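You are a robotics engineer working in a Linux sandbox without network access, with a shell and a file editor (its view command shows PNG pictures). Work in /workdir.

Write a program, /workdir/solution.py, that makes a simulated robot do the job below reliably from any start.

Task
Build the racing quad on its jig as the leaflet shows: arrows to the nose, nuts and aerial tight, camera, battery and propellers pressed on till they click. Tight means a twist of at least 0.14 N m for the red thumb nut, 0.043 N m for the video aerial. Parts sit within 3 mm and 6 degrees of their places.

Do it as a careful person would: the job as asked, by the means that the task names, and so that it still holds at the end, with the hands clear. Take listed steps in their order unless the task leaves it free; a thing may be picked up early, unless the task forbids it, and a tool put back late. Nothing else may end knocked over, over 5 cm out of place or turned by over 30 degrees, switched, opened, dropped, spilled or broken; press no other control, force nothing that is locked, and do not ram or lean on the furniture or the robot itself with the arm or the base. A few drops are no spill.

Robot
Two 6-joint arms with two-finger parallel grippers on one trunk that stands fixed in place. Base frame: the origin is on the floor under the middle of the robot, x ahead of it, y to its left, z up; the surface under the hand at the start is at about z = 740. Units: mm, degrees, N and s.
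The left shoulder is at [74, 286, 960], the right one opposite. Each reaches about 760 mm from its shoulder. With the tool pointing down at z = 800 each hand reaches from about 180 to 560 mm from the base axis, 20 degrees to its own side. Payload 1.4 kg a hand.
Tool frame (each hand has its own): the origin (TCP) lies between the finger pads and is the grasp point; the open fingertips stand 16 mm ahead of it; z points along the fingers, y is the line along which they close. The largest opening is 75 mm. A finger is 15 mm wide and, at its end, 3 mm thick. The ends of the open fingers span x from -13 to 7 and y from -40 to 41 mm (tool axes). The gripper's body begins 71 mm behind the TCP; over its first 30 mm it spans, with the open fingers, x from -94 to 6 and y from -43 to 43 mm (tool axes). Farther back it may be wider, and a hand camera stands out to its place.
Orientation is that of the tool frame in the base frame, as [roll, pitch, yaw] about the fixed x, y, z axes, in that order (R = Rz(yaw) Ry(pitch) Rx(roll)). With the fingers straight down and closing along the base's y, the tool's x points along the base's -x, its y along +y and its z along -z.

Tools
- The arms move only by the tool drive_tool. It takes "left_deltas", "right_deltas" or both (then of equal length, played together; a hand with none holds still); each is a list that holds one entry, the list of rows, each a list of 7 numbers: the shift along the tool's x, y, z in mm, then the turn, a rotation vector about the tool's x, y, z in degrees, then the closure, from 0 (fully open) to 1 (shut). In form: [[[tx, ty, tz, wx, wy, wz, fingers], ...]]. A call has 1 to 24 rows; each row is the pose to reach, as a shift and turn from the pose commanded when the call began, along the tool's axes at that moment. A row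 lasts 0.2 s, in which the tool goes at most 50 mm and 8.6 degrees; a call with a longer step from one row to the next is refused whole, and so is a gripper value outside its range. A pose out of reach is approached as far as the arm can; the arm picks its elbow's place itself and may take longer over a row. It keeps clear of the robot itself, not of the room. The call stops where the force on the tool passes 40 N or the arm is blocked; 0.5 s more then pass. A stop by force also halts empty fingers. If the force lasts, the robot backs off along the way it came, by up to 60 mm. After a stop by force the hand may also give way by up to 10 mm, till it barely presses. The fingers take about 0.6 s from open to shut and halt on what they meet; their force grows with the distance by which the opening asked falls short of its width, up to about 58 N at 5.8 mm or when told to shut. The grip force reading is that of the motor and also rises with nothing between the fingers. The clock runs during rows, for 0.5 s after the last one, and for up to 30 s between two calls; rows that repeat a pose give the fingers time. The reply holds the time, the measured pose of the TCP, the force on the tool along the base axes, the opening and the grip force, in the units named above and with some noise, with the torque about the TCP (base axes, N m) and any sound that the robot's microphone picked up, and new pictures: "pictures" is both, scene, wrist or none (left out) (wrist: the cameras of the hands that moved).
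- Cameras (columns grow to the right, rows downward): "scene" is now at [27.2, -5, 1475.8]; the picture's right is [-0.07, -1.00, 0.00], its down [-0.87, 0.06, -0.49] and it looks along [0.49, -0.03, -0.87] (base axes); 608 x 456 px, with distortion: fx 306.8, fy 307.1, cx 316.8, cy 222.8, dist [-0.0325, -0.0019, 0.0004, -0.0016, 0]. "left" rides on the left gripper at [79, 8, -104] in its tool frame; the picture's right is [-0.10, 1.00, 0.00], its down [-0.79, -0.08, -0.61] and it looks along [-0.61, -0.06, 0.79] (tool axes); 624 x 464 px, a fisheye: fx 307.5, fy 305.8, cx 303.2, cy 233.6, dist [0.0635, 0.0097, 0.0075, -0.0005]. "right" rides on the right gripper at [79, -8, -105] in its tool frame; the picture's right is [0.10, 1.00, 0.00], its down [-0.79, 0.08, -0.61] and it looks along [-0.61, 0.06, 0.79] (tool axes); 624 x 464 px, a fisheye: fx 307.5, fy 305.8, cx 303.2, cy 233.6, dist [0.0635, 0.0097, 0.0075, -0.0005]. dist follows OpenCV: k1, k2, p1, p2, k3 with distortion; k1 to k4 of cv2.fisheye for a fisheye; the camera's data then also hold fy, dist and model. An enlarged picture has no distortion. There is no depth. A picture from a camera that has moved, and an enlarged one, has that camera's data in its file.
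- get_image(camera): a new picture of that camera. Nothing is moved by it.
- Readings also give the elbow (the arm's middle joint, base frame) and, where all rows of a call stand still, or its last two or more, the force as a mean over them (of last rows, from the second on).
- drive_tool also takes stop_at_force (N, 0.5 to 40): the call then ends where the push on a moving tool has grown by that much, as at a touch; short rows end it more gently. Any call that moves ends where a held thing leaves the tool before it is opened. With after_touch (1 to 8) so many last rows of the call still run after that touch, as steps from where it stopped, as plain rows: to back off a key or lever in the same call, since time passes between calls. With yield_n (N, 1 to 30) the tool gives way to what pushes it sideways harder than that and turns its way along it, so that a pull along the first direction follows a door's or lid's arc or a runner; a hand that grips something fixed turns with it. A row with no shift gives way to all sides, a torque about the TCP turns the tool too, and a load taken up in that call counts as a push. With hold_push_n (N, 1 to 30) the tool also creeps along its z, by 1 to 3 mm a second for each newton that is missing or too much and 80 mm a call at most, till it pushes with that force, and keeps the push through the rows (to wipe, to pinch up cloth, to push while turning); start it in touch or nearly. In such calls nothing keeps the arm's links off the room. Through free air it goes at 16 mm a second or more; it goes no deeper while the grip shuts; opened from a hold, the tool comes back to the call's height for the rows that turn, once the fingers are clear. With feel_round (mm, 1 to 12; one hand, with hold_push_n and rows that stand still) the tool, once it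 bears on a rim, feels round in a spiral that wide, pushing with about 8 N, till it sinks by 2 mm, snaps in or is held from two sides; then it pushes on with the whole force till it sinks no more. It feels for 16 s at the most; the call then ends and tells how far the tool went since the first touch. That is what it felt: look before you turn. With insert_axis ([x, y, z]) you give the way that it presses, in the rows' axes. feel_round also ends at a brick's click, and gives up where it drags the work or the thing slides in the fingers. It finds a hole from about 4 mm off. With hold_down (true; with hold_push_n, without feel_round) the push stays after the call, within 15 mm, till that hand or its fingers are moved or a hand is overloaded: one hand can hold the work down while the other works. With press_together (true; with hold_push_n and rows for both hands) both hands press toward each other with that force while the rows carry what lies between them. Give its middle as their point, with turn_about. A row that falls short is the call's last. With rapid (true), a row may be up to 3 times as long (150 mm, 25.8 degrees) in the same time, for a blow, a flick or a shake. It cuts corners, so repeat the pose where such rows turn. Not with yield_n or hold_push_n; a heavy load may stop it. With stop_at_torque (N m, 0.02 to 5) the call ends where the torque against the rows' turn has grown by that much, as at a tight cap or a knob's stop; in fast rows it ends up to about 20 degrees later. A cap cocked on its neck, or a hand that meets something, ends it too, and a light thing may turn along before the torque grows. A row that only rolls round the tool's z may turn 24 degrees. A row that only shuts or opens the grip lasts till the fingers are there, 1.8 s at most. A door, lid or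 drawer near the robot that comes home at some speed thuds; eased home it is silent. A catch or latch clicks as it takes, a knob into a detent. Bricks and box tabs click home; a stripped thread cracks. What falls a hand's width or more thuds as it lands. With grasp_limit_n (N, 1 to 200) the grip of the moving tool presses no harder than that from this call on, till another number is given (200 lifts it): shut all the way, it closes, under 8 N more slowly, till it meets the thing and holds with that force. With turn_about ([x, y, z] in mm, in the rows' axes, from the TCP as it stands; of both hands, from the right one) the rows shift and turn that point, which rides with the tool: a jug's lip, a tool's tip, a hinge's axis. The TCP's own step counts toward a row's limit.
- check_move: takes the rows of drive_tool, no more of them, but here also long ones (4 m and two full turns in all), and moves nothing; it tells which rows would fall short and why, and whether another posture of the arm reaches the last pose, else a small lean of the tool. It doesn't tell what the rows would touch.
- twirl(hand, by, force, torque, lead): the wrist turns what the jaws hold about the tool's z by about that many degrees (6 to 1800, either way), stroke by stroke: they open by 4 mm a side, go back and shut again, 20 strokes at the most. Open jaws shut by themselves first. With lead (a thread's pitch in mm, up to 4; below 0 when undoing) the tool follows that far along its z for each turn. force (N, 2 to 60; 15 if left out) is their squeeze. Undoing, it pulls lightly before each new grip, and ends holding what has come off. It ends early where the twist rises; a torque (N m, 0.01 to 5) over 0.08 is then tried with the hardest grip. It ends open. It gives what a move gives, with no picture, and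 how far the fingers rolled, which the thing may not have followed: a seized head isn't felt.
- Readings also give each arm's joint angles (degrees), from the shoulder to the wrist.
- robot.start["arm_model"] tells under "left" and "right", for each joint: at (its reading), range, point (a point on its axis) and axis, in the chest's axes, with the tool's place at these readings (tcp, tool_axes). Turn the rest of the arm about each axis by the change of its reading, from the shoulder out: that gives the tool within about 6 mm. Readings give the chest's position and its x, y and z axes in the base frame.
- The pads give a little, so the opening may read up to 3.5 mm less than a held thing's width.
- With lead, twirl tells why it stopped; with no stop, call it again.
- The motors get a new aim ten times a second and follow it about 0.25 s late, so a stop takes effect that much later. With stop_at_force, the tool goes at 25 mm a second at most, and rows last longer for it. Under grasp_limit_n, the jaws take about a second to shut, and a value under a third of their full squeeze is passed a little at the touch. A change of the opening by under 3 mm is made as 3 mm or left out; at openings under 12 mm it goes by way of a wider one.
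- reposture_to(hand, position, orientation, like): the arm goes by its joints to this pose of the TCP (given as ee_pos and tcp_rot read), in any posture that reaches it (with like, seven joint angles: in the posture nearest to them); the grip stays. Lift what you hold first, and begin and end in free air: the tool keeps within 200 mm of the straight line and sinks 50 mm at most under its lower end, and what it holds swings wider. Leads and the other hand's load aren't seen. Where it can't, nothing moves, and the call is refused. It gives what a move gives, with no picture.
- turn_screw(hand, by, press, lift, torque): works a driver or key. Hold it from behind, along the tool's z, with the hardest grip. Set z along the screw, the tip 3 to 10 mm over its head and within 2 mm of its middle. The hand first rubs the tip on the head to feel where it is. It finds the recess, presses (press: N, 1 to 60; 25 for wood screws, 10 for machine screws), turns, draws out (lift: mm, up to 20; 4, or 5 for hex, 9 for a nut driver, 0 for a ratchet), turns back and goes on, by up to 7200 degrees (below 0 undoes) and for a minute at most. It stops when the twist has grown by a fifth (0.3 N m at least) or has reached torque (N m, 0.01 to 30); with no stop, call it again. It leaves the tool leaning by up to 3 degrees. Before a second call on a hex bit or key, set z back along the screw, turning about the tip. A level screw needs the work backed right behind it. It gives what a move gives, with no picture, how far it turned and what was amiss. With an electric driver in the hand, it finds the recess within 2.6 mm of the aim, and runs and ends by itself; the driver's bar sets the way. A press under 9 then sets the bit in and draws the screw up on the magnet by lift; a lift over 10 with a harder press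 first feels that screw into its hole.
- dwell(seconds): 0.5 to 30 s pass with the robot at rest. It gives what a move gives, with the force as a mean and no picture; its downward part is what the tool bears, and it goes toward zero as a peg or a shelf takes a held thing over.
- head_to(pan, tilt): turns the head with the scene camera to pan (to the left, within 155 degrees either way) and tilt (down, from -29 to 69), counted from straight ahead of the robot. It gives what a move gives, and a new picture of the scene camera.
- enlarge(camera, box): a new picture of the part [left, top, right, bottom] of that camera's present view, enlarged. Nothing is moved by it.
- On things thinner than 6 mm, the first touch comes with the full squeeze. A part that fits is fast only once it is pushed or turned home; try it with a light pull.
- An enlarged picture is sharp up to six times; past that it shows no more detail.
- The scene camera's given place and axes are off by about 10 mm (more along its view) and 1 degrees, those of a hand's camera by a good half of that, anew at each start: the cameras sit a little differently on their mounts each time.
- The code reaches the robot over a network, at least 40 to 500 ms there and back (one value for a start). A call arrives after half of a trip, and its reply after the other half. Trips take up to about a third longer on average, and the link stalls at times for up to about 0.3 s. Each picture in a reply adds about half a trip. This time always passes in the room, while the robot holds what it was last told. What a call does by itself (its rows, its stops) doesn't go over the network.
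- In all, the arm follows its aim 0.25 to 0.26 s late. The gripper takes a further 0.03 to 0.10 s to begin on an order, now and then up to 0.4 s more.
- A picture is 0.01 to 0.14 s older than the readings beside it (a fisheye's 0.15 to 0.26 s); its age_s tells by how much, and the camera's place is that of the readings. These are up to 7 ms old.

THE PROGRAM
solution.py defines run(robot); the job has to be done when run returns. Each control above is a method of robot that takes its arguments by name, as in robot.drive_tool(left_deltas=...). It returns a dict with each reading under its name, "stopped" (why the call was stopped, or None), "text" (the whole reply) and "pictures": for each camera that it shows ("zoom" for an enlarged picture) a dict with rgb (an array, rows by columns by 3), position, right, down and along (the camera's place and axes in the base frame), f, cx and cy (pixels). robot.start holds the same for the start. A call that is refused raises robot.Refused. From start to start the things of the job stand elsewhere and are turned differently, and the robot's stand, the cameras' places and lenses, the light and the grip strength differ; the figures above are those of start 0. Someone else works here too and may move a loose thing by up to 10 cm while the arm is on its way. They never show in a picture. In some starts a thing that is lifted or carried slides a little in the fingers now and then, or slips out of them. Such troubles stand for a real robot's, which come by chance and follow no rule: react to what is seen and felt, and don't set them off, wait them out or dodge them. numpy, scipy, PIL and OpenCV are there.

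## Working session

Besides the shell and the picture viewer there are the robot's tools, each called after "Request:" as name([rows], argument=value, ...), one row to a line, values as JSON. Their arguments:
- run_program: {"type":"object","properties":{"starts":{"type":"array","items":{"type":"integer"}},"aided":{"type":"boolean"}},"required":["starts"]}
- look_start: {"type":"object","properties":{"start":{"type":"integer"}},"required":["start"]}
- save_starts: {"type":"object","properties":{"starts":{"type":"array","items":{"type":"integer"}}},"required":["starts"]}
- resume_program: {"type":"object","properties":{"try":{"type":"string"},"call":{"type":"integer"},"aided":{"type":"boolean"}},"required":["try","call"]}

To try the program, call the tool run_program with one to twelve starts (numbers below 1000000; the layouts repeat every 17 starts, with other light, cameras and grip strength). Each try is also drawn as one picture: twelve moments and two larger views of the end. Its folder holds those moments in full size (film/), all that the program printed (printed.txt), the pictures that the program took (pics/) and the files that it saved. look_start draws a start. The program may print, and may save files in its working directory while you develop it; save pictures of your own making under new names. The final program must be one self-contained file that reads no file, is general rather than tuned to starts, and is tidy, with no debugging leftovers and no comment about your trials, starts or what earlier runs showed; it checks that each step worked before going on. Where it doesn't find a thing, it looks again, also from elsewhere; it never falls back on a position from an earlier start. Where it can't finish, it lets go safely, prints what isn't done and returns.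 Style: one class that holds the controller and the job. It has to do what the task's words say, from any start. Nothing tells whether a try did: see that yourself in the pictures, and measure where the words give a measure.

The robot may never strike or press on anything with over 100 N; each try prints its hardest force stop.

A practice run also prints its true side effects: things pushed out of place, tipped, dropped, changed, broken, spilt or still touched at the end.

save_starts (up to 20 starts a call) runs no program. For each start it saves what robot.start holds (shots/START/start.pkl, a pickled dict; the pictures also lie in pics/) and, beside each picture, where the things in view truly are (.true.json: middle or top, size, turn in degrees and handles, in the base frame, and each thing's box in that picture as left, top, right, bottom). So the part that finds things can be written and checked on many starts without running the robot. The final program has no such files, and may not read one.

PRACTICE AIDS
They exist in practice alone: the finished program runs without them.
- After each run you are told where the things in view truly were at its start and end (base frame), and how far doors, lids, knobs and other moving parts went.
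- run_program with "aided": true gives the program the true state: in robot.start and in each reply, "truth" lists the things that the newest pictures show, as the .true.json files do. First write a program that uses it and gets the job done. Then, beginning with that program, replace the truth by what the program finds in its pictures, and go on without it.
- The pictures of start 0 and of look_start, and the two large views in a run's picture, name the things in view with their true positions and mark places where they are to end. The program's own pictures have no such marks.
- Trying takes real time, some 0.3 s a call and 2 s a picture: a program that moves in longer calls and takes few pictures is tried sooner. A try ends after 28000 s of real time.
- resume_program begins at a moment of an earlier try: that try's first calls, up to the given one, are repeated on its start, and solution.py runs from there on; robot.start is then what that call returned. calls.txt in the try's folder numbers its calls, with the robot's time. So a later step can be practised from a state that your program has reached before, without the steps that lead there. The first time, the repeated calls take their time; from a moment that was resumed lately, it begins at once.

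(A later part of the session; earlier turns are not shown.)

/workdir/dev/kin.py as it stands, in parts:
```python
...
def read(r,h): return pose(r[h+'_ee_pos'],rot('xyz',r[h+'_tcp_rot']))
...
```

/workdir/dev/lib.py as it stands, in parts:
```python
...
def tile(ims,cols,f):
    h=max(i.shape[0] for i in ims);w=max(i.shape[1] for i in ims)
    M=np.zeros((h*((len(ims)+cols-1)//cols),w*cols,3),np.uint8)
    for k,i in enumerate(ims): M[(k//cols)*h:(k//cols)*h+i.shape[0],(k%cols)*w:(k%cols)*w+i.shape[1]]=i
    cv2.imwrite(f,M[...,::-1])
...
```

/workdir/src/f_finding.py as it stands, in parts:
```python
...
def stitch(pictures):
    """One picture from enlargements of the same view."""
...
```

```bash
cd /workdir && cat src/f_finding.py; echo -------; cat dev/t11.py; echo ------; cat dev/e4.py; echo -----; cat dev/lib.py
```

```text
# ---------------------------------------------------------------- finding things by their colours

PALETTE = np.array([TABLE_BLUE, WOOD, GREY, BLACK, ORANGE, RED, BLUE, YELLOW, GREEN, PURPLE, TEAL, WHITE, SLATE], float)
SHADES = tone([PALETTE, np.vstack([0.9 * PALETTE[0], 0.6 * PALETTE[1:]])]).reshape(-1, 3) * (0.55, 1, 1)
TABLE, TAKEN, PALE = 0, len(PALETTE), [2, 11, 12]

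# What it counts to see one label (column) where another (row) is expected.
CREDIT = np.eye(TAKEN, TAKEN + 1)
CREDIT[:, TABLE], CREDIT[:, TAKEN] = -1, 0.1
CREDIT[np.ix_(PALE, PALE)] = 0.4 + 0.6 * np.eye(3)
CREDIT[PALE, TABLE] = -0.5

# Each kind's number, its chief colour, the turn after which it looks the same, the heights it may
# stand on, and the attitudes (roll, pitch) in which it may rest besides upright.
ON_ITS_SIDES, UPSIDE_DOWN = [(90, 0), (-90, 0)], [(180, 0)]
KINDS = {name: Record(count=count, colour=colour, period=period, heights=heights, attitudes=attitudes)
         for name, count, colour, period, heights, attitudes in [
    ("jig", 1, WOOD, 360, [0], []), ("tray", 1, WOOD, 180, [0], []), ("rack", 1, WOOD, 180, [0], []),
    ("top plate", 1, BLACK, 180, [0, 14], []), ("bottom plate", 1, BLACK, 360, [0, 14], []),
    ("green arm", 2, GREEN, 360, [0], []), ("purple arm", 2, PURPLE, 360, [0], []),
    ("red board", 1, RED, 360, [0], []), ("blue board", 1, BLUE, 360, [0], []), ("yellow board", 1, YELLOW, 360, [0], []),
    ("green propeller", 2, GREEN, 180, [0], []), ("purple propeller", 2, PURPLE, 180, [0], []),
    ("battery", 1, WHITE, 360, [0], []), ("aerial", 1, TEAL, 0, [0, 6], []), ("nut", 2, RED, 0, [0], []),
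    ("camera", 1, WHITE, 360, [0], ON_ITS_SIDES + UPSIDE_DOWN + [(0, -90)]), ("sleeve", 2, WHITE, 0, [0, 6], [])]}
WOODEN = ("jig", "tray", "rack")


def nearest_colour(tones):
    nearness = (tones * (0.55, 1, 1)).astype(np.float32) @ SHADES.T.astype(np.float32) - dot(SHADES, SHADES).astype(np.float32) / 2
    return (nearness.argmax(-1) % len(PALETTE)).astype(np.uint8)


def table_tone(view):
    """The table's tone, taken from the bluest of the brighter pixels."""
    tones = view.tones[::4, ::4].reshape(-1, 3)
    tones = tones[tones[:, 0] > np.percentile(tones[:, 0], 60)]
    blueness = -tones[:, 1] - tones[:, 2]
    return np.median(tones[blueness > np.percentile(blueness, 90)], 0)


def label_colours(view, table):
    tones = view.tones - table + tone(TABLE_BLUE)
    view.labels = np.vstack([nearest_colour(rows) for rows in np.array_split(tones, 16)])


def trimmed(mask, width):
    return cv2.morphologyEx(mask.astype(np.uint8), cv2.MORPH_OPEN, np.ones((width, width)))


def table_patch(view, table):
    """A mask of the table's bare top."""
    difference = view.tones - table
    mask = trimmed((norm(difference[..., 1:]) < 0.13) & (difference[..., 0] > -0.65), 3)
    _, patches, stats, _ = cv2.connectedComponentsWithStats(mask)
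    return patches == 1 + stats[1:, cv2.CC_STAT_AREA].argmax()


def outline_of(mask):
    hull = cv2.convexHull(cv2.findNonZero(mask.astype(np.uint8)))
    return cv2.approxPolyDP(hull, 2.0, True)[:, 0].astype(float)


def find_leaflet(view, patch, form):
    """The leaflet stands where the table's far rim runs straight across."""
    columns = np.nonzero(patch.any(0))[0][::4]
    rim = on_plane(view, np.c_[columns, patch.argmax(0)[columns]], TABLE_Z)
    level_with = np.abs(rim[:, :1] - rim[:, 0]) < 6
    T = pose(np.median(rim[level_with[level_with.sum(1).argmax()]], 0))
    leaflet = body("leaflet", form, T, lying(T))
    fit([view], [leaflet], [], 30)
    return leaflet


def long_edges(outline):
    """The long edges of an outline on the table, each as its middle and its outward normal."""
    for a, b in zip(outline, np.roll(outline, -1, 0)):
        normal = unit(np.cross(b - a, UP))
        if norm(b - a) > 300:
            yield (a + b) / 2, normal * np.sign(normal @ (a - outline.mean(0)))


def inside(view, points):
    """A mask of the hull of some points in the picture."""
    return cv2.fillConvexPoly(np.zeros_like(view.labels), cv2.convexHull(pixels(view, points).round().astype(np.int32)), 1)


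def stitch(pictures):
    """One picture from enlargements of the same view."""
    f = max(p["f"] for p in pictures)
    starts = np.array([-np.array([p["cx"], p["cy"]]) / p["f"] for p in pictures])
    ends = starts + [(np.array(p["rgb"].shape[1::-1]) - 1) / p["f"] for p in pictures]
    width, height = ((ends.max(0) - starts.min(0)) * f).astype(int)
    rgb = np.zeros((height, width, 3), np.uint8)
    for p, start in zip(pictures, starts):
        warp = np.c_[np.eye(2) * f / p["f"], (start - starts.min(0)) * f]
        cv2.warpAffine(p["rgb"], warp, (width, height), rgb, cv2.INTER_LINEAR, cv2.BORDER_TRANSPARENT)
    return dict(pictures[0], rgb=rgb, f=f, cx=-starts[:, 0].min() * f, cy=-starts[:, 1].min() * f)


def silhouette(view, form, T, count):
    """Some pixels that the shape would cover, and their colour labels."""
    corners = pixels(view, carry(T, form.corners))
    low, high = corners.min(0), corners.max(0)
    stride = max(1.0, np.sqrt(cv2.contourArea(cv2.convexHull(corners.astype(np.float32))) / count))
    uv = np.stack(np.meshgrid(*[np.arange(a + stride / 2, b, stride) for a, b in zip(low, high)]), -1).reshape(-1, 2)
    depth, colour, _ = cast(form, carry(inverse(T), view.T[:3, 3]), sight_lines(view, uv) @ T[:3, :3])
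    return uv[np.isfinite(depth)], nearest_colour(tone(colour[np.isfinite(depth)]))


def agreement(view, uv, expected):
    """From -1 to 1: how well the picture shows the expected labels at these pixels."""
    column, row = np.moveaxis(np.clip(uv + 0.5, 0, view.size - 1).astype(int), -1, 0)
    return CREDIT[expected, view.labels[row, column]].mean(-1)


def take_pixels(view, thing):
    """Marks the pixels that a found thing explains."""
    for piece in thing.form.solids:
        own = view.labels == nearest_colour(tone(piece.colour)) if thing.name in WOODEN else True
        view.labels[(cv2.dilate(inside(view, carry(thing.T, piece.corners)), np.ones((3, 3))) > 0) & own] = TAKEN


def blobs(view, colour, form):
    """The boxes of the patches of a colour that are large enough to be a piece of the shape."""
    _, _, stats, centres = cv2.connectedComponentsWithStats(trimmed(view.on_table & (view.labels == nearest_colour(tone(colour))), 3))
    scales = view.f / norm(on_plane(view, centres, TABLE_Z) - view.T[:3, 3])
    large = [k for k in 1 + np.argsort(-stats[1:, 4]) if stats[k, 4] > 0.05 * (form.radius * scales[k]) ** 2]
    return [(stats[k, :2], stats[k, :2] + stats[k, 2:4], scales[k]) for k in large[:8]]


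def resting(form, attitude):
    """The shape's pose when it rests in an attitude at height 0, with its middle over the origin."""
    R = turn("xy", attitude)
    return pose((*-(R @ form.middle)[:2], -(form.corners @ R[2]).min()), R)


def guesses(view, form, kind, attitude):
    """Rough poses at which the shape's colours agree with the picture's, each with the height it stands on."""
    rest, found = resting(form, attitude), []
    level = carry(rest, form.middle)[2]
    for low, high, scale in blobs(view, kind.colour, form):
        margin = 0.3 * form.radius * scale
        stride = max(1.5 * scale, np.sqrt(np.prod(high - low + 2 * margin) / 900))
        spots = np.stack(np.meshgrid(*[np.arange(a - margin, b + margin, stride) for a, b in zip(low, high)]), -1).reshape(-1, 2)
        middle = on_plane(view, (low + high) / 2, TABLE_Z + level) - level * UP
        for yaw in np.arange(0, 360 if attitude[0] % 180 else kind.period or 1, 10 if form.radius > 40 else 15):
            uv, expected = silhouette(view, form, flat(*middle, yaw) @ rest, 120)
            merit = agreement(view, uv + (spots - (low + high) / 2)[:, None], expected)
            found.append((merit.max(), spots[merit.argmax()], yaw))
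    distinct = []
    for merit, spot, yaw in sorted(found, key=lambda guess: -guess[0]):
        alike = [abs(wrap(yaw - turned)) for other, turned in distinct if norm(spot - other) < form.radius * scale]
        if merit > 0.1 and len(alike) < 3 and min(alike, default=180) > 25:
            distinct.append((spot, yaw))
    return [(flat(*on_plane(view, spot, TABLE_Z + level + height) - level * UP, yaw) @ rest, height)
            for spot, yaw in distinct[:6] for height in kind.heights]


def heights_under(thing, scene):
    """How high above the table the other things are, under the points of a thing's foot."""
    foot = carry(thing.T, thing.form.edges[:, :3])
    foot = foot[foot[:, 2] < foot[:, 2].min() + 1.2]
    eye = foot.mean(0) + 20000 * UP
    rays = unit(foot - eye)
    return eye[2] + rays[:, 2] * trace([other for other in scene if other is not thing], eye, rays)[0] - TABLE_Z


def rate(view, thing):
    return thing.score + agreement(view, *silhouette(view, thing.form, thing.T, 600))


def lying(T):
    """The spread of a pose that is free to slide and turn on a level surface."""
    return level_spread(T, 20, 0.2, 0.2, 20)


def leaning_poses(view, thing):
    """Poses that look much like the thing's, but with one side raised."""
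    middle = carry(thing.prior, thing.form.middle)
    for lean in (0, 0), (10, 0), (-10, 0), (0, 7), (0, -7):
        raised_middle = on_plane(view, pixels(view, middle), middle[2] + thing.form.radius / 12)
        yield pose(raised_middle, thing.prior[:3, :3] @ turn("xy", lean)) @ pose(-thing.form.middle)


def find(view, name, form, scene):
    """The likeliest thing of this kind in the picture, or None."""
    def rated(T, spread, handicap):
        thing = body(name, form, T, spread)
        fit([view], [thing], scene, reach_for(view, thing, 3 + form.radius / 10), 200)
        thing.merit = thing.score + agreement(view, *silhouette(view, form, thing.T, 600)) - handicap
        return thing

    holes = [rack.T @ pose((x, 0, 6)) for rack in scene if rack.name == "rack" and name == "sleeve" for x in (-55, 0, 55)]
    found = [rated(T, lying(T), 0) for T in holes if all(norm(T[:3, 3] - other.T[:3, 3]) > 5 for other in scene)]
    for attitude in [(0, 0)] + KINDS[name].attitudes:
        for T, height in guesses(view, form, KINDS[name], attitude):
            under = heights_under(body(name, form, T), [b for b in scene if b.name in WOODEN])
            if abs(under.max() - height) < 3 or (height == 0 and np.median(under) < 1):
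                found.append(rated(T, lying(T), 0.02 * any(attitude)))
    best = max(found, key=lambda thing: thing.merit, default=None)
    if best and best.score < 0.7 and name not in WOODEN:
        leaning = [rated(T, level_spread(T, 20, 4, 6, 20), 8 / form.radius) for T in leaning_poses(view, best)]
        best = max([best] + leaning, key=lambda thing: thing.merit)
    return best if best and best.merit > 0.75 and best.score > 0.3 else None


def take_stock(view, forms, scene, kinds):
    """Adds to the scene what the picture shows of these kinds and the scene lacks."""
    for name in kinds:
        while sum(thing.name == name for thing in scene) < KINDS[name].count:
            thing = find(view, name, forms[name], scene)
            if thing is None:
                break
            scene.append(thing)
            take_pixels(view, thing)
-------
exec(open('/workdir/dev/ba.py').read())
F=make_forms()
def survey(s,verbose=True):
    L=pickle.load(open(f'/workdir/runs/009_start{s}/log.pkl','rb'))
    t0=time.time()
    W=make_view(L[3]['pictures']['zoom']);tt=table_tone(W);O=outline_of(table_patch(W,tt))
    V=make_view(stitch([r['pictures']['zoom'] for r in L[4:-2]]),spread=spread_of(7,12,1,1));label_colours(V,tt);sp=V.spread;V.spread=None
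    top=on_plane(W,O,740)
    V.on_table=(cv2.erode(inside(V,top),np.ones((9,9)))>0)|~np.isin(V.labels,nearest_colour(tone([WHITE,GREY,BLACK,WOOD])))
    scene=[]
    take_stock(V,F,scene,WOODEN)
    V.spread=sp;fit([V],scene,scene,8);V.spread=None;W.T=V.T
    top=on_plane(W,O,740)
    lf=find_leaflet(V,table_patch(V,tt),F['leaflet']);scene.append(lf);V.labels[cv2.dilate(inside(V,carry(lf.T,lf.form.corners)),np.ones((3,25)))>0]=TAKEN
    V.l0=V.labels.copy();take_stock(V,F,scene,KINDS)
    V.spread=sp;things=[b for b in scene if b.name!='leaflet'];sets=fit([V],things,scene,5);W.T=V.T
    walls=[(m,n) for m,n in long_edges(on_plane(W,O,740)) if n[0]>.3]
    if verbose:
        J=scene[0].T[:3,3]
        truth=json.load(open(f'/workdir/shots/{s}/pics/000_scene.true.json'))['things']
        print(s,'t %.1f'%(time.time()-t0),'cam',step_of(inverse(V.prior)@V.T),[((m-J)@n*1.414).round() for m,n in walls],(lf.T[:3,3]-J).round(),round(lf.score,2),
          'missing',[n for n in KINDS if sum(b.name==n for b in scene)<KINDS[n].count])
        print('    ',[(b.name,round(b.score,2),round(b.merit,2)) for b in things if b.score<.6 or b.merit<1.05],[(b.name,round(tilt_of(b.T),1)) for b in things if tilt_of(b.T)>1.5])
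    V.tt=tt;return V,scene,walls,sets
if __name__=='__main__':
  ims=[];out={}
  for s in map(int,sys.argv[1:]):
    V,scene,walls,sets=survey(s);ims+=[overlay(V,sets),np.vstack([PALETTE,[255,0,255]]).astype('u1')[V.labels]];out[s]=([(b.name,b.T) for b in scene],walls)
  if len(ims)<5:tile(ims,1,'/workdir/v/a.png')
  else: pickle.dump(out,open('/workdir/dev/scenes.pkl','wb'))
------
import pickle
def run(robot):
    log=[robot.start];r=robot.start
    aim={h:pose(r[h+'_ee_pos'],turn('xyz',r[h+'_tcp_rot'])) for h in SIDES}
    rows={}
    for h in SIDES:
        a=posture_of(h,aim[h]);b=np.array([10*SIDES[h],-20,90,75,0,0.])
        rows[h+'_deltas']=[[[*map(float,step_of(inverse(aim[h])@T)),0.] for T in links_of(h,np.linspace(a,b,21)[1:])[0]]]
    r=robot.drive_tool(**rows);log.append(r);print(r['stopped'],r['left_ee_pos'],r['right_ee_pos'])
    log.append(robot.head_to(pan=0,tilt=58))
    r=robot.enlarge(camera='scene',box=[0,0,608,456]);log.append(r)
    V=make_view(r['pictures']['zoom']);S=log[-2]['pictures']['scene']
    lab=V.tones;m=(lab[...,2]<-.12)&(lab[...,1]<-.05)&(lab[...,0]>3.4)
    m=cv2.morphologyEx(m.astype('u1'),cv2.MORPH_OPEN,np.ones((3,3)))
    n,l,st,_=cv2.connectedComponentsWithStats(m);ys,xs=np.nonzero(np.isin(l,1+np.nonzero(st[1:,4]>400)[0]))
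    uv=(np.c_[xs,ys]-V.centre)/V.f*S['f']+(S['cx'],S['cy']);lo,hi=uv.min(0)-4,uv.max(0)+4;print(lo,hi)
    w=152*S['f']/307;hh=w*.75
    for y in np.linspace(lo[1],hi[1]-hh,int(np.ceil((hi[1]-lo[1])/(hh-3)))):
        for x in np.linspace(lo[0],hi[0]-w,int(np.ceil((hi[0]-lo[0])/(w-3)))):
            log.append(robot.enlarge(camera='scene',box=[int(max(0,x)),int(y),int(min(608,x+w)),int(y+hh)]))
    for h in SIDES: log.append(robot.enlarge(camera=h,box=[100,0,524,424]))
    pickle.dump(log,open('log.pkl','wb'))
-----
import sys,os,pickle,json,time,glob
os.environ['OMP_NUM_THREADS']='1';os.environ['OPENBLAS_NUM_THREADS']='1'
PAR=json.load(open('/workdir/dev/par.json')) if os.path.exists('/workdir/dev/par.json') else {}
DEF={}
def v(n,d):
    DEF[n]=d
    return PAR.get(n,d)
for _f in sorted(glob.glob('/workdir/src/*.py')): exec(compile(open(_f).read(),_f,'exec'))
np.set_printoptions(precision=2,suppress=True,linewidth=200)
def overlay(view,sets,scale=1,crop=None):
    im=cv2.resize(np.clip(view.rgb,0,255).astype(np.uint8),None,fx=scale,fy=scale,interpolation=cv2.INTER_CUBIC)
    for s in sets:
        if s.view is not view: continue
        uv=(pixels(view,carry(s.thing.T,s.points))+.5)*scale-.5
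        ok=(s.match>.25)&(np.abs(misses(s)[0])<1.5) if hasattr(s,'found') else np.ones(len(uv),bool)
        for p,o in zip(uv,ok): cv2.circle(im,(int(p[0]*16),int(p[1]*16)),14,(0,255,0) if o else (255,0,255),-1,cv2.LINE_AA,4)
    return im
def tile(ims,cols,f):
    h=max(i.shape[0] for i in ims);w=max(i.shape[1] for i in ims)
    M=np.zeros((h*((len(ims)+cols-1)//cols),w*cols,3),np.uint8)
    for k,i in enumerate(ims): M[(k//cols)*h:(k//cols)*h+i.shape[0],(k%cols)*w:(k%cols)*w+i.shape[1]]=i
    cv2.imwrite(f,M[...,::-1])
def undistort(p,f=330,size=(760,620),c=(380,330)):
    u,w=np.meshgrid(np.arange(size[0]),np.arange(size[1]));x=(u-c[0])/f;y=(w-c[1])/f
    r=np.hypot(x,y)+1e-9;t=np.arctan(r);k=p['dist'];t2=t*t
    s=t*(1+t2*(k[0]+t2*(k[1]+t2*(k[2]+t2*k[3]))))/r
    q=dict(p);q.update(rgb=cv2.remap(p['rgb'],(p['cx']+p['f']*x*s).astype('f4'),(p['cy']+p['fy']*y*s).astype('f4'),cv2.INTER_CUBIC),f=f,cx=c[0],cy=c[1]);return q
```

```bash
cd /workdir; echo ------; cat dev/t8.py; echo -----; cat dev/ba.py; echo ----; cat dev/e3.py
```

```text
------
exec(open('/workdir/dev/lib.py').read())
def rd(r,h): return pose(r[h+'_ee_pos'],turn('xyz',r[h+'_tcp_rot']))
L=pickle.load(open('/workdir/runs/005_start9/log.pkl','rb'))
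V,W,P=pickle.load(open('/workdir/dev/ba9c.pkl','rb'))
F=make_forms()
for b in W:b.form=F[b.name];b.spread=None
r=L[0][2]
for h in SIDES:
    T=rd(r,h);q=posture_of(h,T);print(q,np.abs(links_of(h,q)[0]-T).max(),links_of(h,q)[1],r[h+'_elbow'])
    hand=body('hand',hand_shape(75),T);x=make_view(undistort(r['pictures'][h],400,(624,400),(312,150)),spread=spread_of(4,4,.5,.5))
    exec(open('/workdir/dev/ba.py').read().split("def lock")[1].join(["def lock",""]))
    print(lock(x,[hand],40,8),step_of(inverse(x.prior)@x.T))
    arm=Record(side=h,errors=0*ERROR_SIZES,doubt=np.diag(ERROR_SIZES**2),last_look=q,mount=inverse(T)@x.T)
    for x in V[6:]:
        if x.hand!=h or x.i in(75,): continue
        read=rd(L[x.i-1][2],h);T0=x.T
        x.prior,x.spread=expect_camera(arm,read)
        fit([x],W,W,3)
        e=inverse(x.prior)@x.T;d=step_of(e)
        tip=carry(x.T,carry(inverse(arm.mount),[0,0,10]))-carry(x.prior,carry(inverse(arm.mount),[0,0,10]))
        learn_errors(arm,x)
        print(x.i,d,'tip',tip,'chi',np.sqrt(d@np.linalg.inv(x.spread)@d).round(1),'res',step_of(inverse(true_camera(arm,read,arm.errors))@x.T)[:3],np.abs(links_of(h,posture_for(arm,true_tool(arm,read,arm.errors)))[0]-read).max().round(3))
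    print(arm.errors.reshape(5,6))
-----
# bundle adjustment of model parameters. groups = list of (views, world); views with .link share a pose with another
exec(open('/workdir/dev/lib.py').read())
MAKERS={'j':['jig'],'b':['bottom plate'],'t':['top plate'],'a':['green arm','purple arm'],'d':['red board','blue board','yellow board'],'s':['sleeve'],'n':['nut'],'e':['aerial'],'c':['camera'],'y':['battery'],"p":["green propeller"],'r':['tray'],'k':['rack'],'f':['finger']}
def maker(pre):
    return {'j':jig_shape,'b':bottom_plate_shape,'t':top_plate_shape,'a':lambda:arm_shape(GREEN),'d':lambda:board_shape(RED,WHITE),'s':sleeve_shape,'n':nut_shape,'e':aerial_shape,'c':camera_shape,'y':battery_shape,'p':lambda:propeller_shape(GREEN,1),'r':tray_shape,'k':rack_shape,'f':lambda:hand_shape(75)}[pre]()
def ba(groups,names,reaches,sig=1.0,most=700,fixed={}):
    PAR.update(fixed)
    for reach in reaches:
        F=make_forms()
        for V,W in groups:
            for b in W:
                if b.name in F: b.form=F[b.name]
        names=[n for n in names if n not in fixed]
        alt={}
        for n in names:
            base=maker(n[0]);old=PAR.get(n,DEF[n])
            for eps in (1e-3,-1e-3):
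                PAR[n]=old+eps;f=maker(n[0]);PAR[n]=old
                if len(f.edges)==len(base.edges): alt[n]=(f,eps);break
        free=[b for V,W in groups for b in (*V,*W) if b.spread is not None and not hasattr(b,'link')]
        slot={id(b):np.arange(6*k,6*k+6) for k,b in enumerate(free)}
        N0=6*len(free);N=N0+len(names)
        sets=[]
        for V,W in groups:
            for view in V:
                for b in W:
                    if getattr(b,'only',view) is not view: continue
                    s=visible_edges(view,b,[o for o in W if getattr(o,'only',view) is view],most)
                    if len(s.points)>3:
                        find_edges(s,max(3,int(reach*view.f/norm(b.T[:3,3]-view.T[:3,3]))));s.d={}
                        eye=carry(inverse(b.T),view.T[:3,3])
                        for k,n in enumerate(names):
                            if b.name in MAKERS[n[0]] and n in alt:
                                d=(edge_points(alt[n][0],eye).points[s.index]-s.points)/alt[n][1];d[norm(d)>10]=0
                                if np.abs(d).max()>1e-3: s.d[k]=d
                        s.reach=max(3,reach*view.f/norm(b.T[:3,3]-view.T[:3,3]));sets.append(s)
        for soft in (.8,.5,.3,.3):
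            H=np.zeros((N,N));g=np.zeros(N)
            for b in free:
                info=np.linalg.inv(b.spread);i=slot[id(b)];H[np.ix_(i,i)]=info;g[i]=-info@step_of(inverse(b.prior)@b.T)
            for k,n in enumerate(names): H[N0+k,N0+k]=1/sig**2;g[N0+k]=-(PAR.get(n,DEF[n])-DEF[n])/sig**2
            for s in sets:
                m,Jb,Jc=misses(s);so=soft*s.reach;w=s.weight/(1+(m/so)**2)**2/(.5+so)**2
                vv=getattr(s.view,'link',s.view)
                mv=[(slot[id(b)],J) for b,J in ((s.thing,Jb),(vv,Jc)) if id(b) in slot]
                mv+=[([N0+k],dot(Jb[:,:3],d)[:,None]) for k,d in s.d.items()]
                if not mv: continue
                i=np.concatenate([a for a,_ in mv]);J=np.hstack([a for _,a in mv])
                H[np.ix_(i,i)]+=J.T@(J*w[:,None]);g[i]+=J.T@(m*w)
            x=np.linalg.solve(H,g)
            for b in free: b.T=b.T@pose_of(x[slot[id(b)]])
            for V,W in groups:
                for view in V:
                    if hasattr(view,'link'): view.T=view.link.T
            for k,n in enumerate(names): PAR[n]=PAR.get(n,DEF[n])+x[N0+k]
            for s in sets:
                for k,d in s.d.items(): s.points=s.points+d*x[N0+k]
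        m=np.concatenate([misses(s)[0][s.match>.25] for s in sets]);print('reach',reach,'n',len(m),'med',np.median(abs(m)).round(3),'in',(abs(m)<1.5).mean().round(3))
    sd=np.sqrt(np.diag(np.linalg.inv(H))[N0:])
    return sets,dict(zip(names,sd))
def report(sd):
    last=None
    for n,s in sd.items():
        print(('\n' if n[0]!=last else '')+f'{n}={PAR[n]:.2f}'+('?' if s>.25 else ''),end=' ');last=n[0]
    print()
def lock(V,W,reach=90,fr=24):
    sets=[s for s in (visible_edges(V,b,W) for b in W) if len(s.points)>3]
    if not sets: return 0
    best=None;T0=V.T
    for roll in (0,-2,2,-4,4):
        V.T=T0@flat(0,0,0,roll);sh,a=best_shift(sets,reach,4)
        if best is None or a>best[0]: best=a,inverse(swing(V,V.T[:3,3]+200*sight_lines(V,V.size/2),sh))@V.T
    V.T=best[1];keep=[b.spread for b in W]
    for b in W: b.spread=None
    fit([V],W,W,fr)
    for b,k in zip(W,keep): b.spread=k
    n=sum(b.seen for b in W);return n/max(1,sum(b.seen/max(b.score,.01) for b in W)),n
----
def run(robot):
    np.set_printoptions(precision=2,suppress=True,linewidth=200)
    s=Dev(robot);h='left';rng=np.random.default_rng(1)
    s.move('right',pose([290,-330,960],DOWN),step=30)
    R=toolR(-30,20);P=np.array([450,60,850.])
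    s.move(h,pose([350,100,930],R),step=30);s.move(h,pose(P,R),step=20)
    er=np.r_[(P-[60,300,0])[:2],0];er/=np.linalg.norm(er);et=np.cross([0,0,1],er);up=np.array([0,0,1.])
    def path(pts,**k):
        rows=[[float(x) for x in (*(R.T@(p-s.cmd[h][:3,3])),0,0,0,0)] for p in pts]
        s.cmd[h]=pose(pts[-1],R);return s.call('drive_tool',left_deltas=[rows],**k)
    def descend(Q,v,n):
        return [Q+up*v*n+et*10,Q+up*v*n+et*10]+[Q+up*v*(n-i)+et*max(0,8-2*i) for i in range(n+1)]
    def dither(Q,A,n):
        return [Q+A*(1-i/n)*(er*np.cos(i*np.pi/2)+et*np.sin(i*np.pi/2)*.7+up*np.sin(i*np.pi/2)*.7) for i in range(n+1)]
    kinds={'v1':lambda Q:descend(Q,1,18),'v2':lambda Q:descend(Q,2,10),'v4':lambda Q:descend(Q,4,7),'d8':lambda Q:dither(Q,8,20),'d6':lambda Q:dither(Q,6,12)}
    for name,f in kinds.items():
        for t in range(7):
            Q=P+rng.uniform(-1,1,3)*[2,2,4]
            r=path(f(Q));a=read(r,h)[:3,3]-Q
            r=s.call('get_image',camera=h);r['tag']=(name,Q,s.log[-2][2])
            r=s.call('dwell',seconds=.5);b=read(r,h)[:3,3]-Q
            print(name,np.array([er,et,up])@a,np.array([er,et,up])@b,file=open('out.txt','a'))
        for t in range(3):
            Q=Q-up*3;r=path([Q+up*2,Q+up,Q]);print(' on',np.array([er,et,up])@(read(r,h)[:3,3]-Q),file=open('out.txt','a'))
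    s.save()
```

View /workdir/start0/pics/000_scene.png

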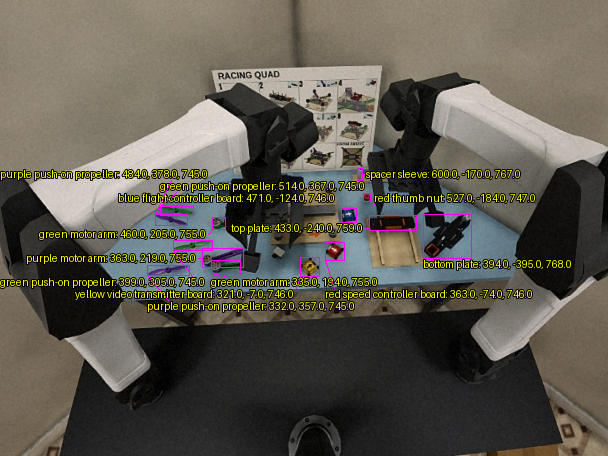

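```bash
cd /workdir && cat > dev/t14.py <<'E'
exec(open('/workdir/dev/t11.py').read().split("if __name__")[0])
ims=[]
for s in map(int,sys.argv[1:]):
    L=pickle.load(open(f'/workdir/runs/009_start{s}/log.pkl','rb'))
    im=stitch([r['pictures']['zoom'] for r in L[4:-2]])['rgb'];ims.append(im)
tile(ims,1,'/workdir/v/a.png');print([i.shape for i in ims])
E
python dev/t14.py 0 5; ls runs runs/003*/pics | head -50
```

```text
[(631, 2240, 3), (680, 2335, 3)]
runs:
002_start1
003_start0
004_start0
004_start1
004_start10
004_start11
004_start2
004_start3
004_start4
004_start5
004_start6
004_start7
004_start8
004_start9
005_start9
006_start10
007_start0
007_start3
008_start11
008_start12
008_start13
008_start14
009_start0
009_start1
009_start10
009_start11
009_start12
009_start13
009_start14
009_start15
009_start2
009_start3
009_start4
009_start5
009_start6
009_start7
009_start8
009_start9

runs/003_start0/pics:
000_left.json
000_left.png
000_right.json
000_right.png
000_scene.json
000_scene.png
001_left.json
001_left.png
001_right.json
```

View /workdir/v/a.png

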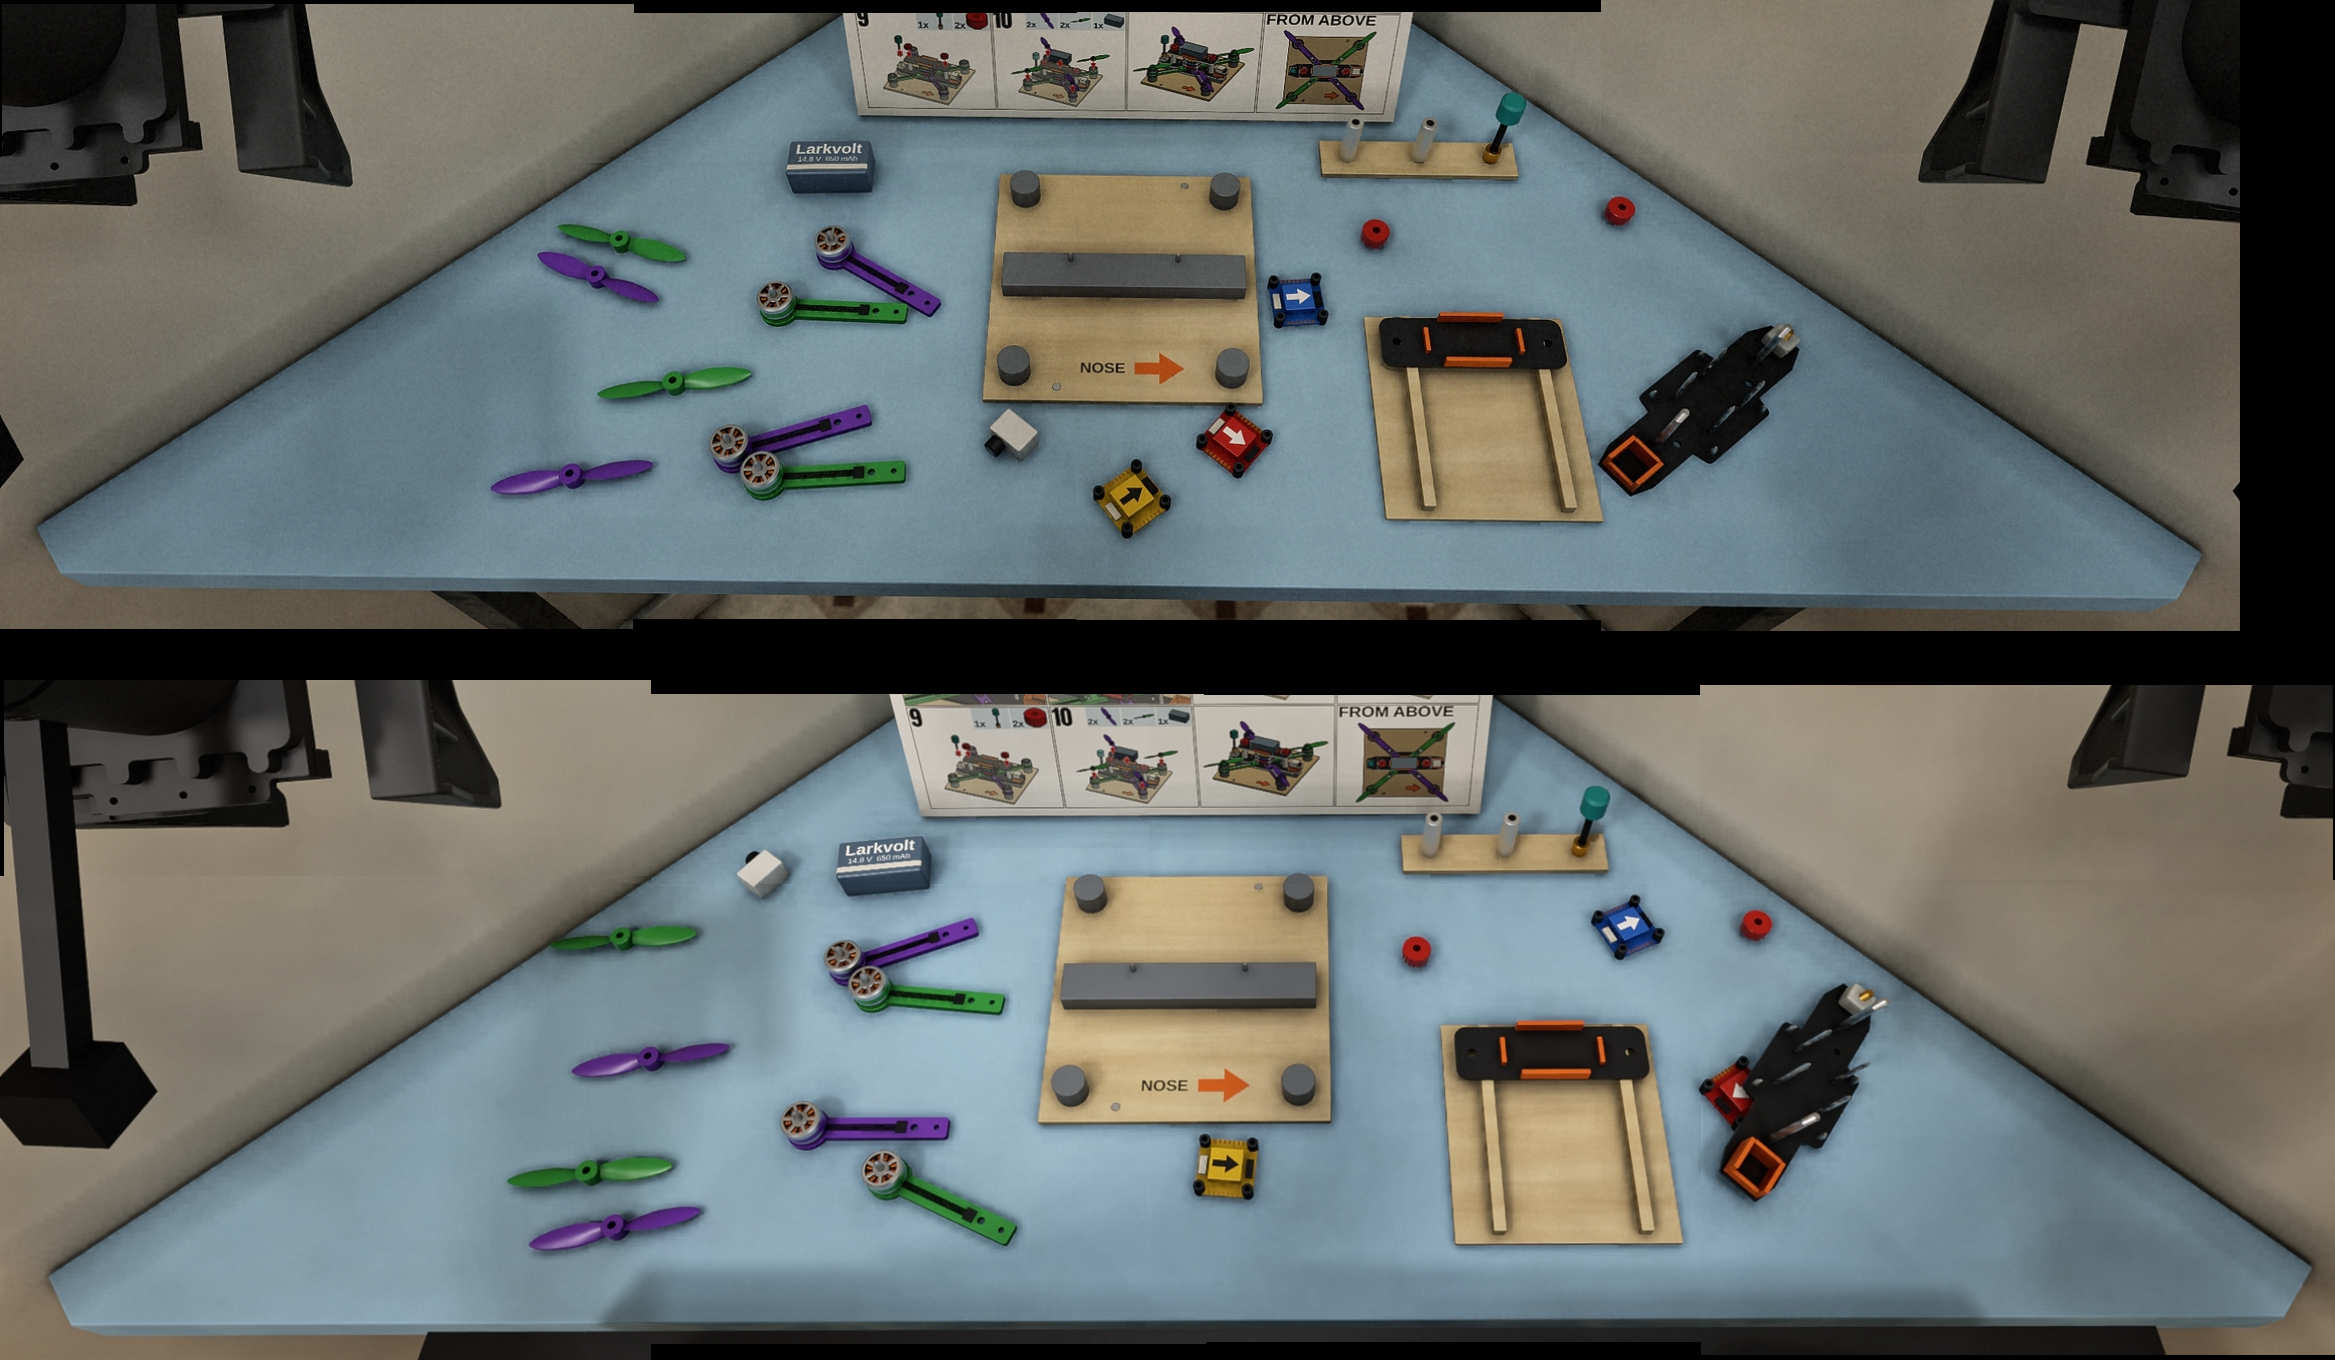

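```bash
cd /workdir && ls runs/003_start0/pics | grep png; ls v; python - <<'E'
import pickle,numpy as np
np.set_printoptions(precision=0,suppress=True,linewidth=200)
S=pickle.load(open('dev/scenes.pkl','rb'))
for s in (0,9,11,14):
    print(s,'; '.join(f"{n} {T[0,3]:.0f},{T[1,3]:.0f},{T[2,3]:.0f}" for n,T in S[s][0]))
E
```

```text
000_left.png
000_right.png
000_scene.png
001_left.png
001_right.png
001_scene.png
002_scene.png
003_zoom.png
004_zoom.png
005_zoom.png
006_zoom.png
007_zoom.png
008_zoom.png
009_zoom.png
010_zoom.png
a.png
b.png
c.png
d.png
m11.png
m12.png
m13.png
m14.png
0 jig 480,-4,740; tray 379,-244,740; rack 594,-230,740; leaflet 634,3,740; top plate 427,-244,754; bottom plate 389,-401,740; green arm 453,157,740; green arm 333,146,740; purple arm 372,173,740; purple arm 461,135,740; red board 357,-78,740; blue board 466,-128,740; yellow board 316,-10,740; green propeller 510,363,740; green propeller 395,301,740; purple propeller 480,373,740; purple propeller 328,354,740; battery 574,217,740; aerial 595,-285,746; nut 544,-374,740; nut 521,-188,740; camera 349,57,750; sleeve 594,-230,746; sleeve 595,-175,746
9 jig 385,40,740; rack 499,-186,740; leaflet 539,48,740; tray 284,-200,740; top plate 332,-200,754; bottom plate 247,-199,754; green arm 223,215,740; green arm 302,164,740; purple arm 407,200,740; purple arm 274,4,740; red board 397,-261,740; blue board 329,-340,740; yellow board 204,-80,740; green propeller 375,391,740; green propeller 253,119,740; purple propeller 355,366,740; purple propeller 307,448,740; battery 491,267,740; aerial 499,-241,746; nut 425,-310,740; nut 269,-363,740; camera 494,361,740; sleeve 499,-186,746; sleeve 499,-131,746
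11 jig 441,186,740; tray 343,-55,740; rack 557,-38,740; leaflet 595,196,740; top plate 391,-54,754; bottom plate 306,-55,754; green arm 409,361,740; green arm 316,254,740; purple arm 460,329,740; purple arm 355,365,740; red board 362,64,740; blue board 455,-157,740; yellow board 284,132,740; green propeller 311,563,740; green propeller 460,531,740; purple propeller 276,521,740; purple propeller 432,593,740; battery 546,419,740; aerial 559,-93,746; nut 419,-214,740; nut 420,83,740; camera 540,492,750; sleeve 558,-38,746; sleeve 557,17,746
14 jig 455,-101,740; tray 355,-341,740; rack 570,-325,740; leaflet 610,-109,740; top plate 403,-341,754; bottom plate 351,-448,747; green arm 288,-46,740; green arm 389,22,740; purple arm 358,60,740; purple arm 492,62,740; red board 299,-221,740; blue board 441,-229,740; yellow board 468,-449,740; green propeller 335,286,740; green propeller 490,251,740; purple propeller 292,217,740; purple propeller 372,277,740; battery 557,127,740; aerial 571,-381,746; nut 526,-495,740; nut 501,-266,740; camera 574,218,750; sleeve 570,-325,746; sleeve 570,-270,746
```

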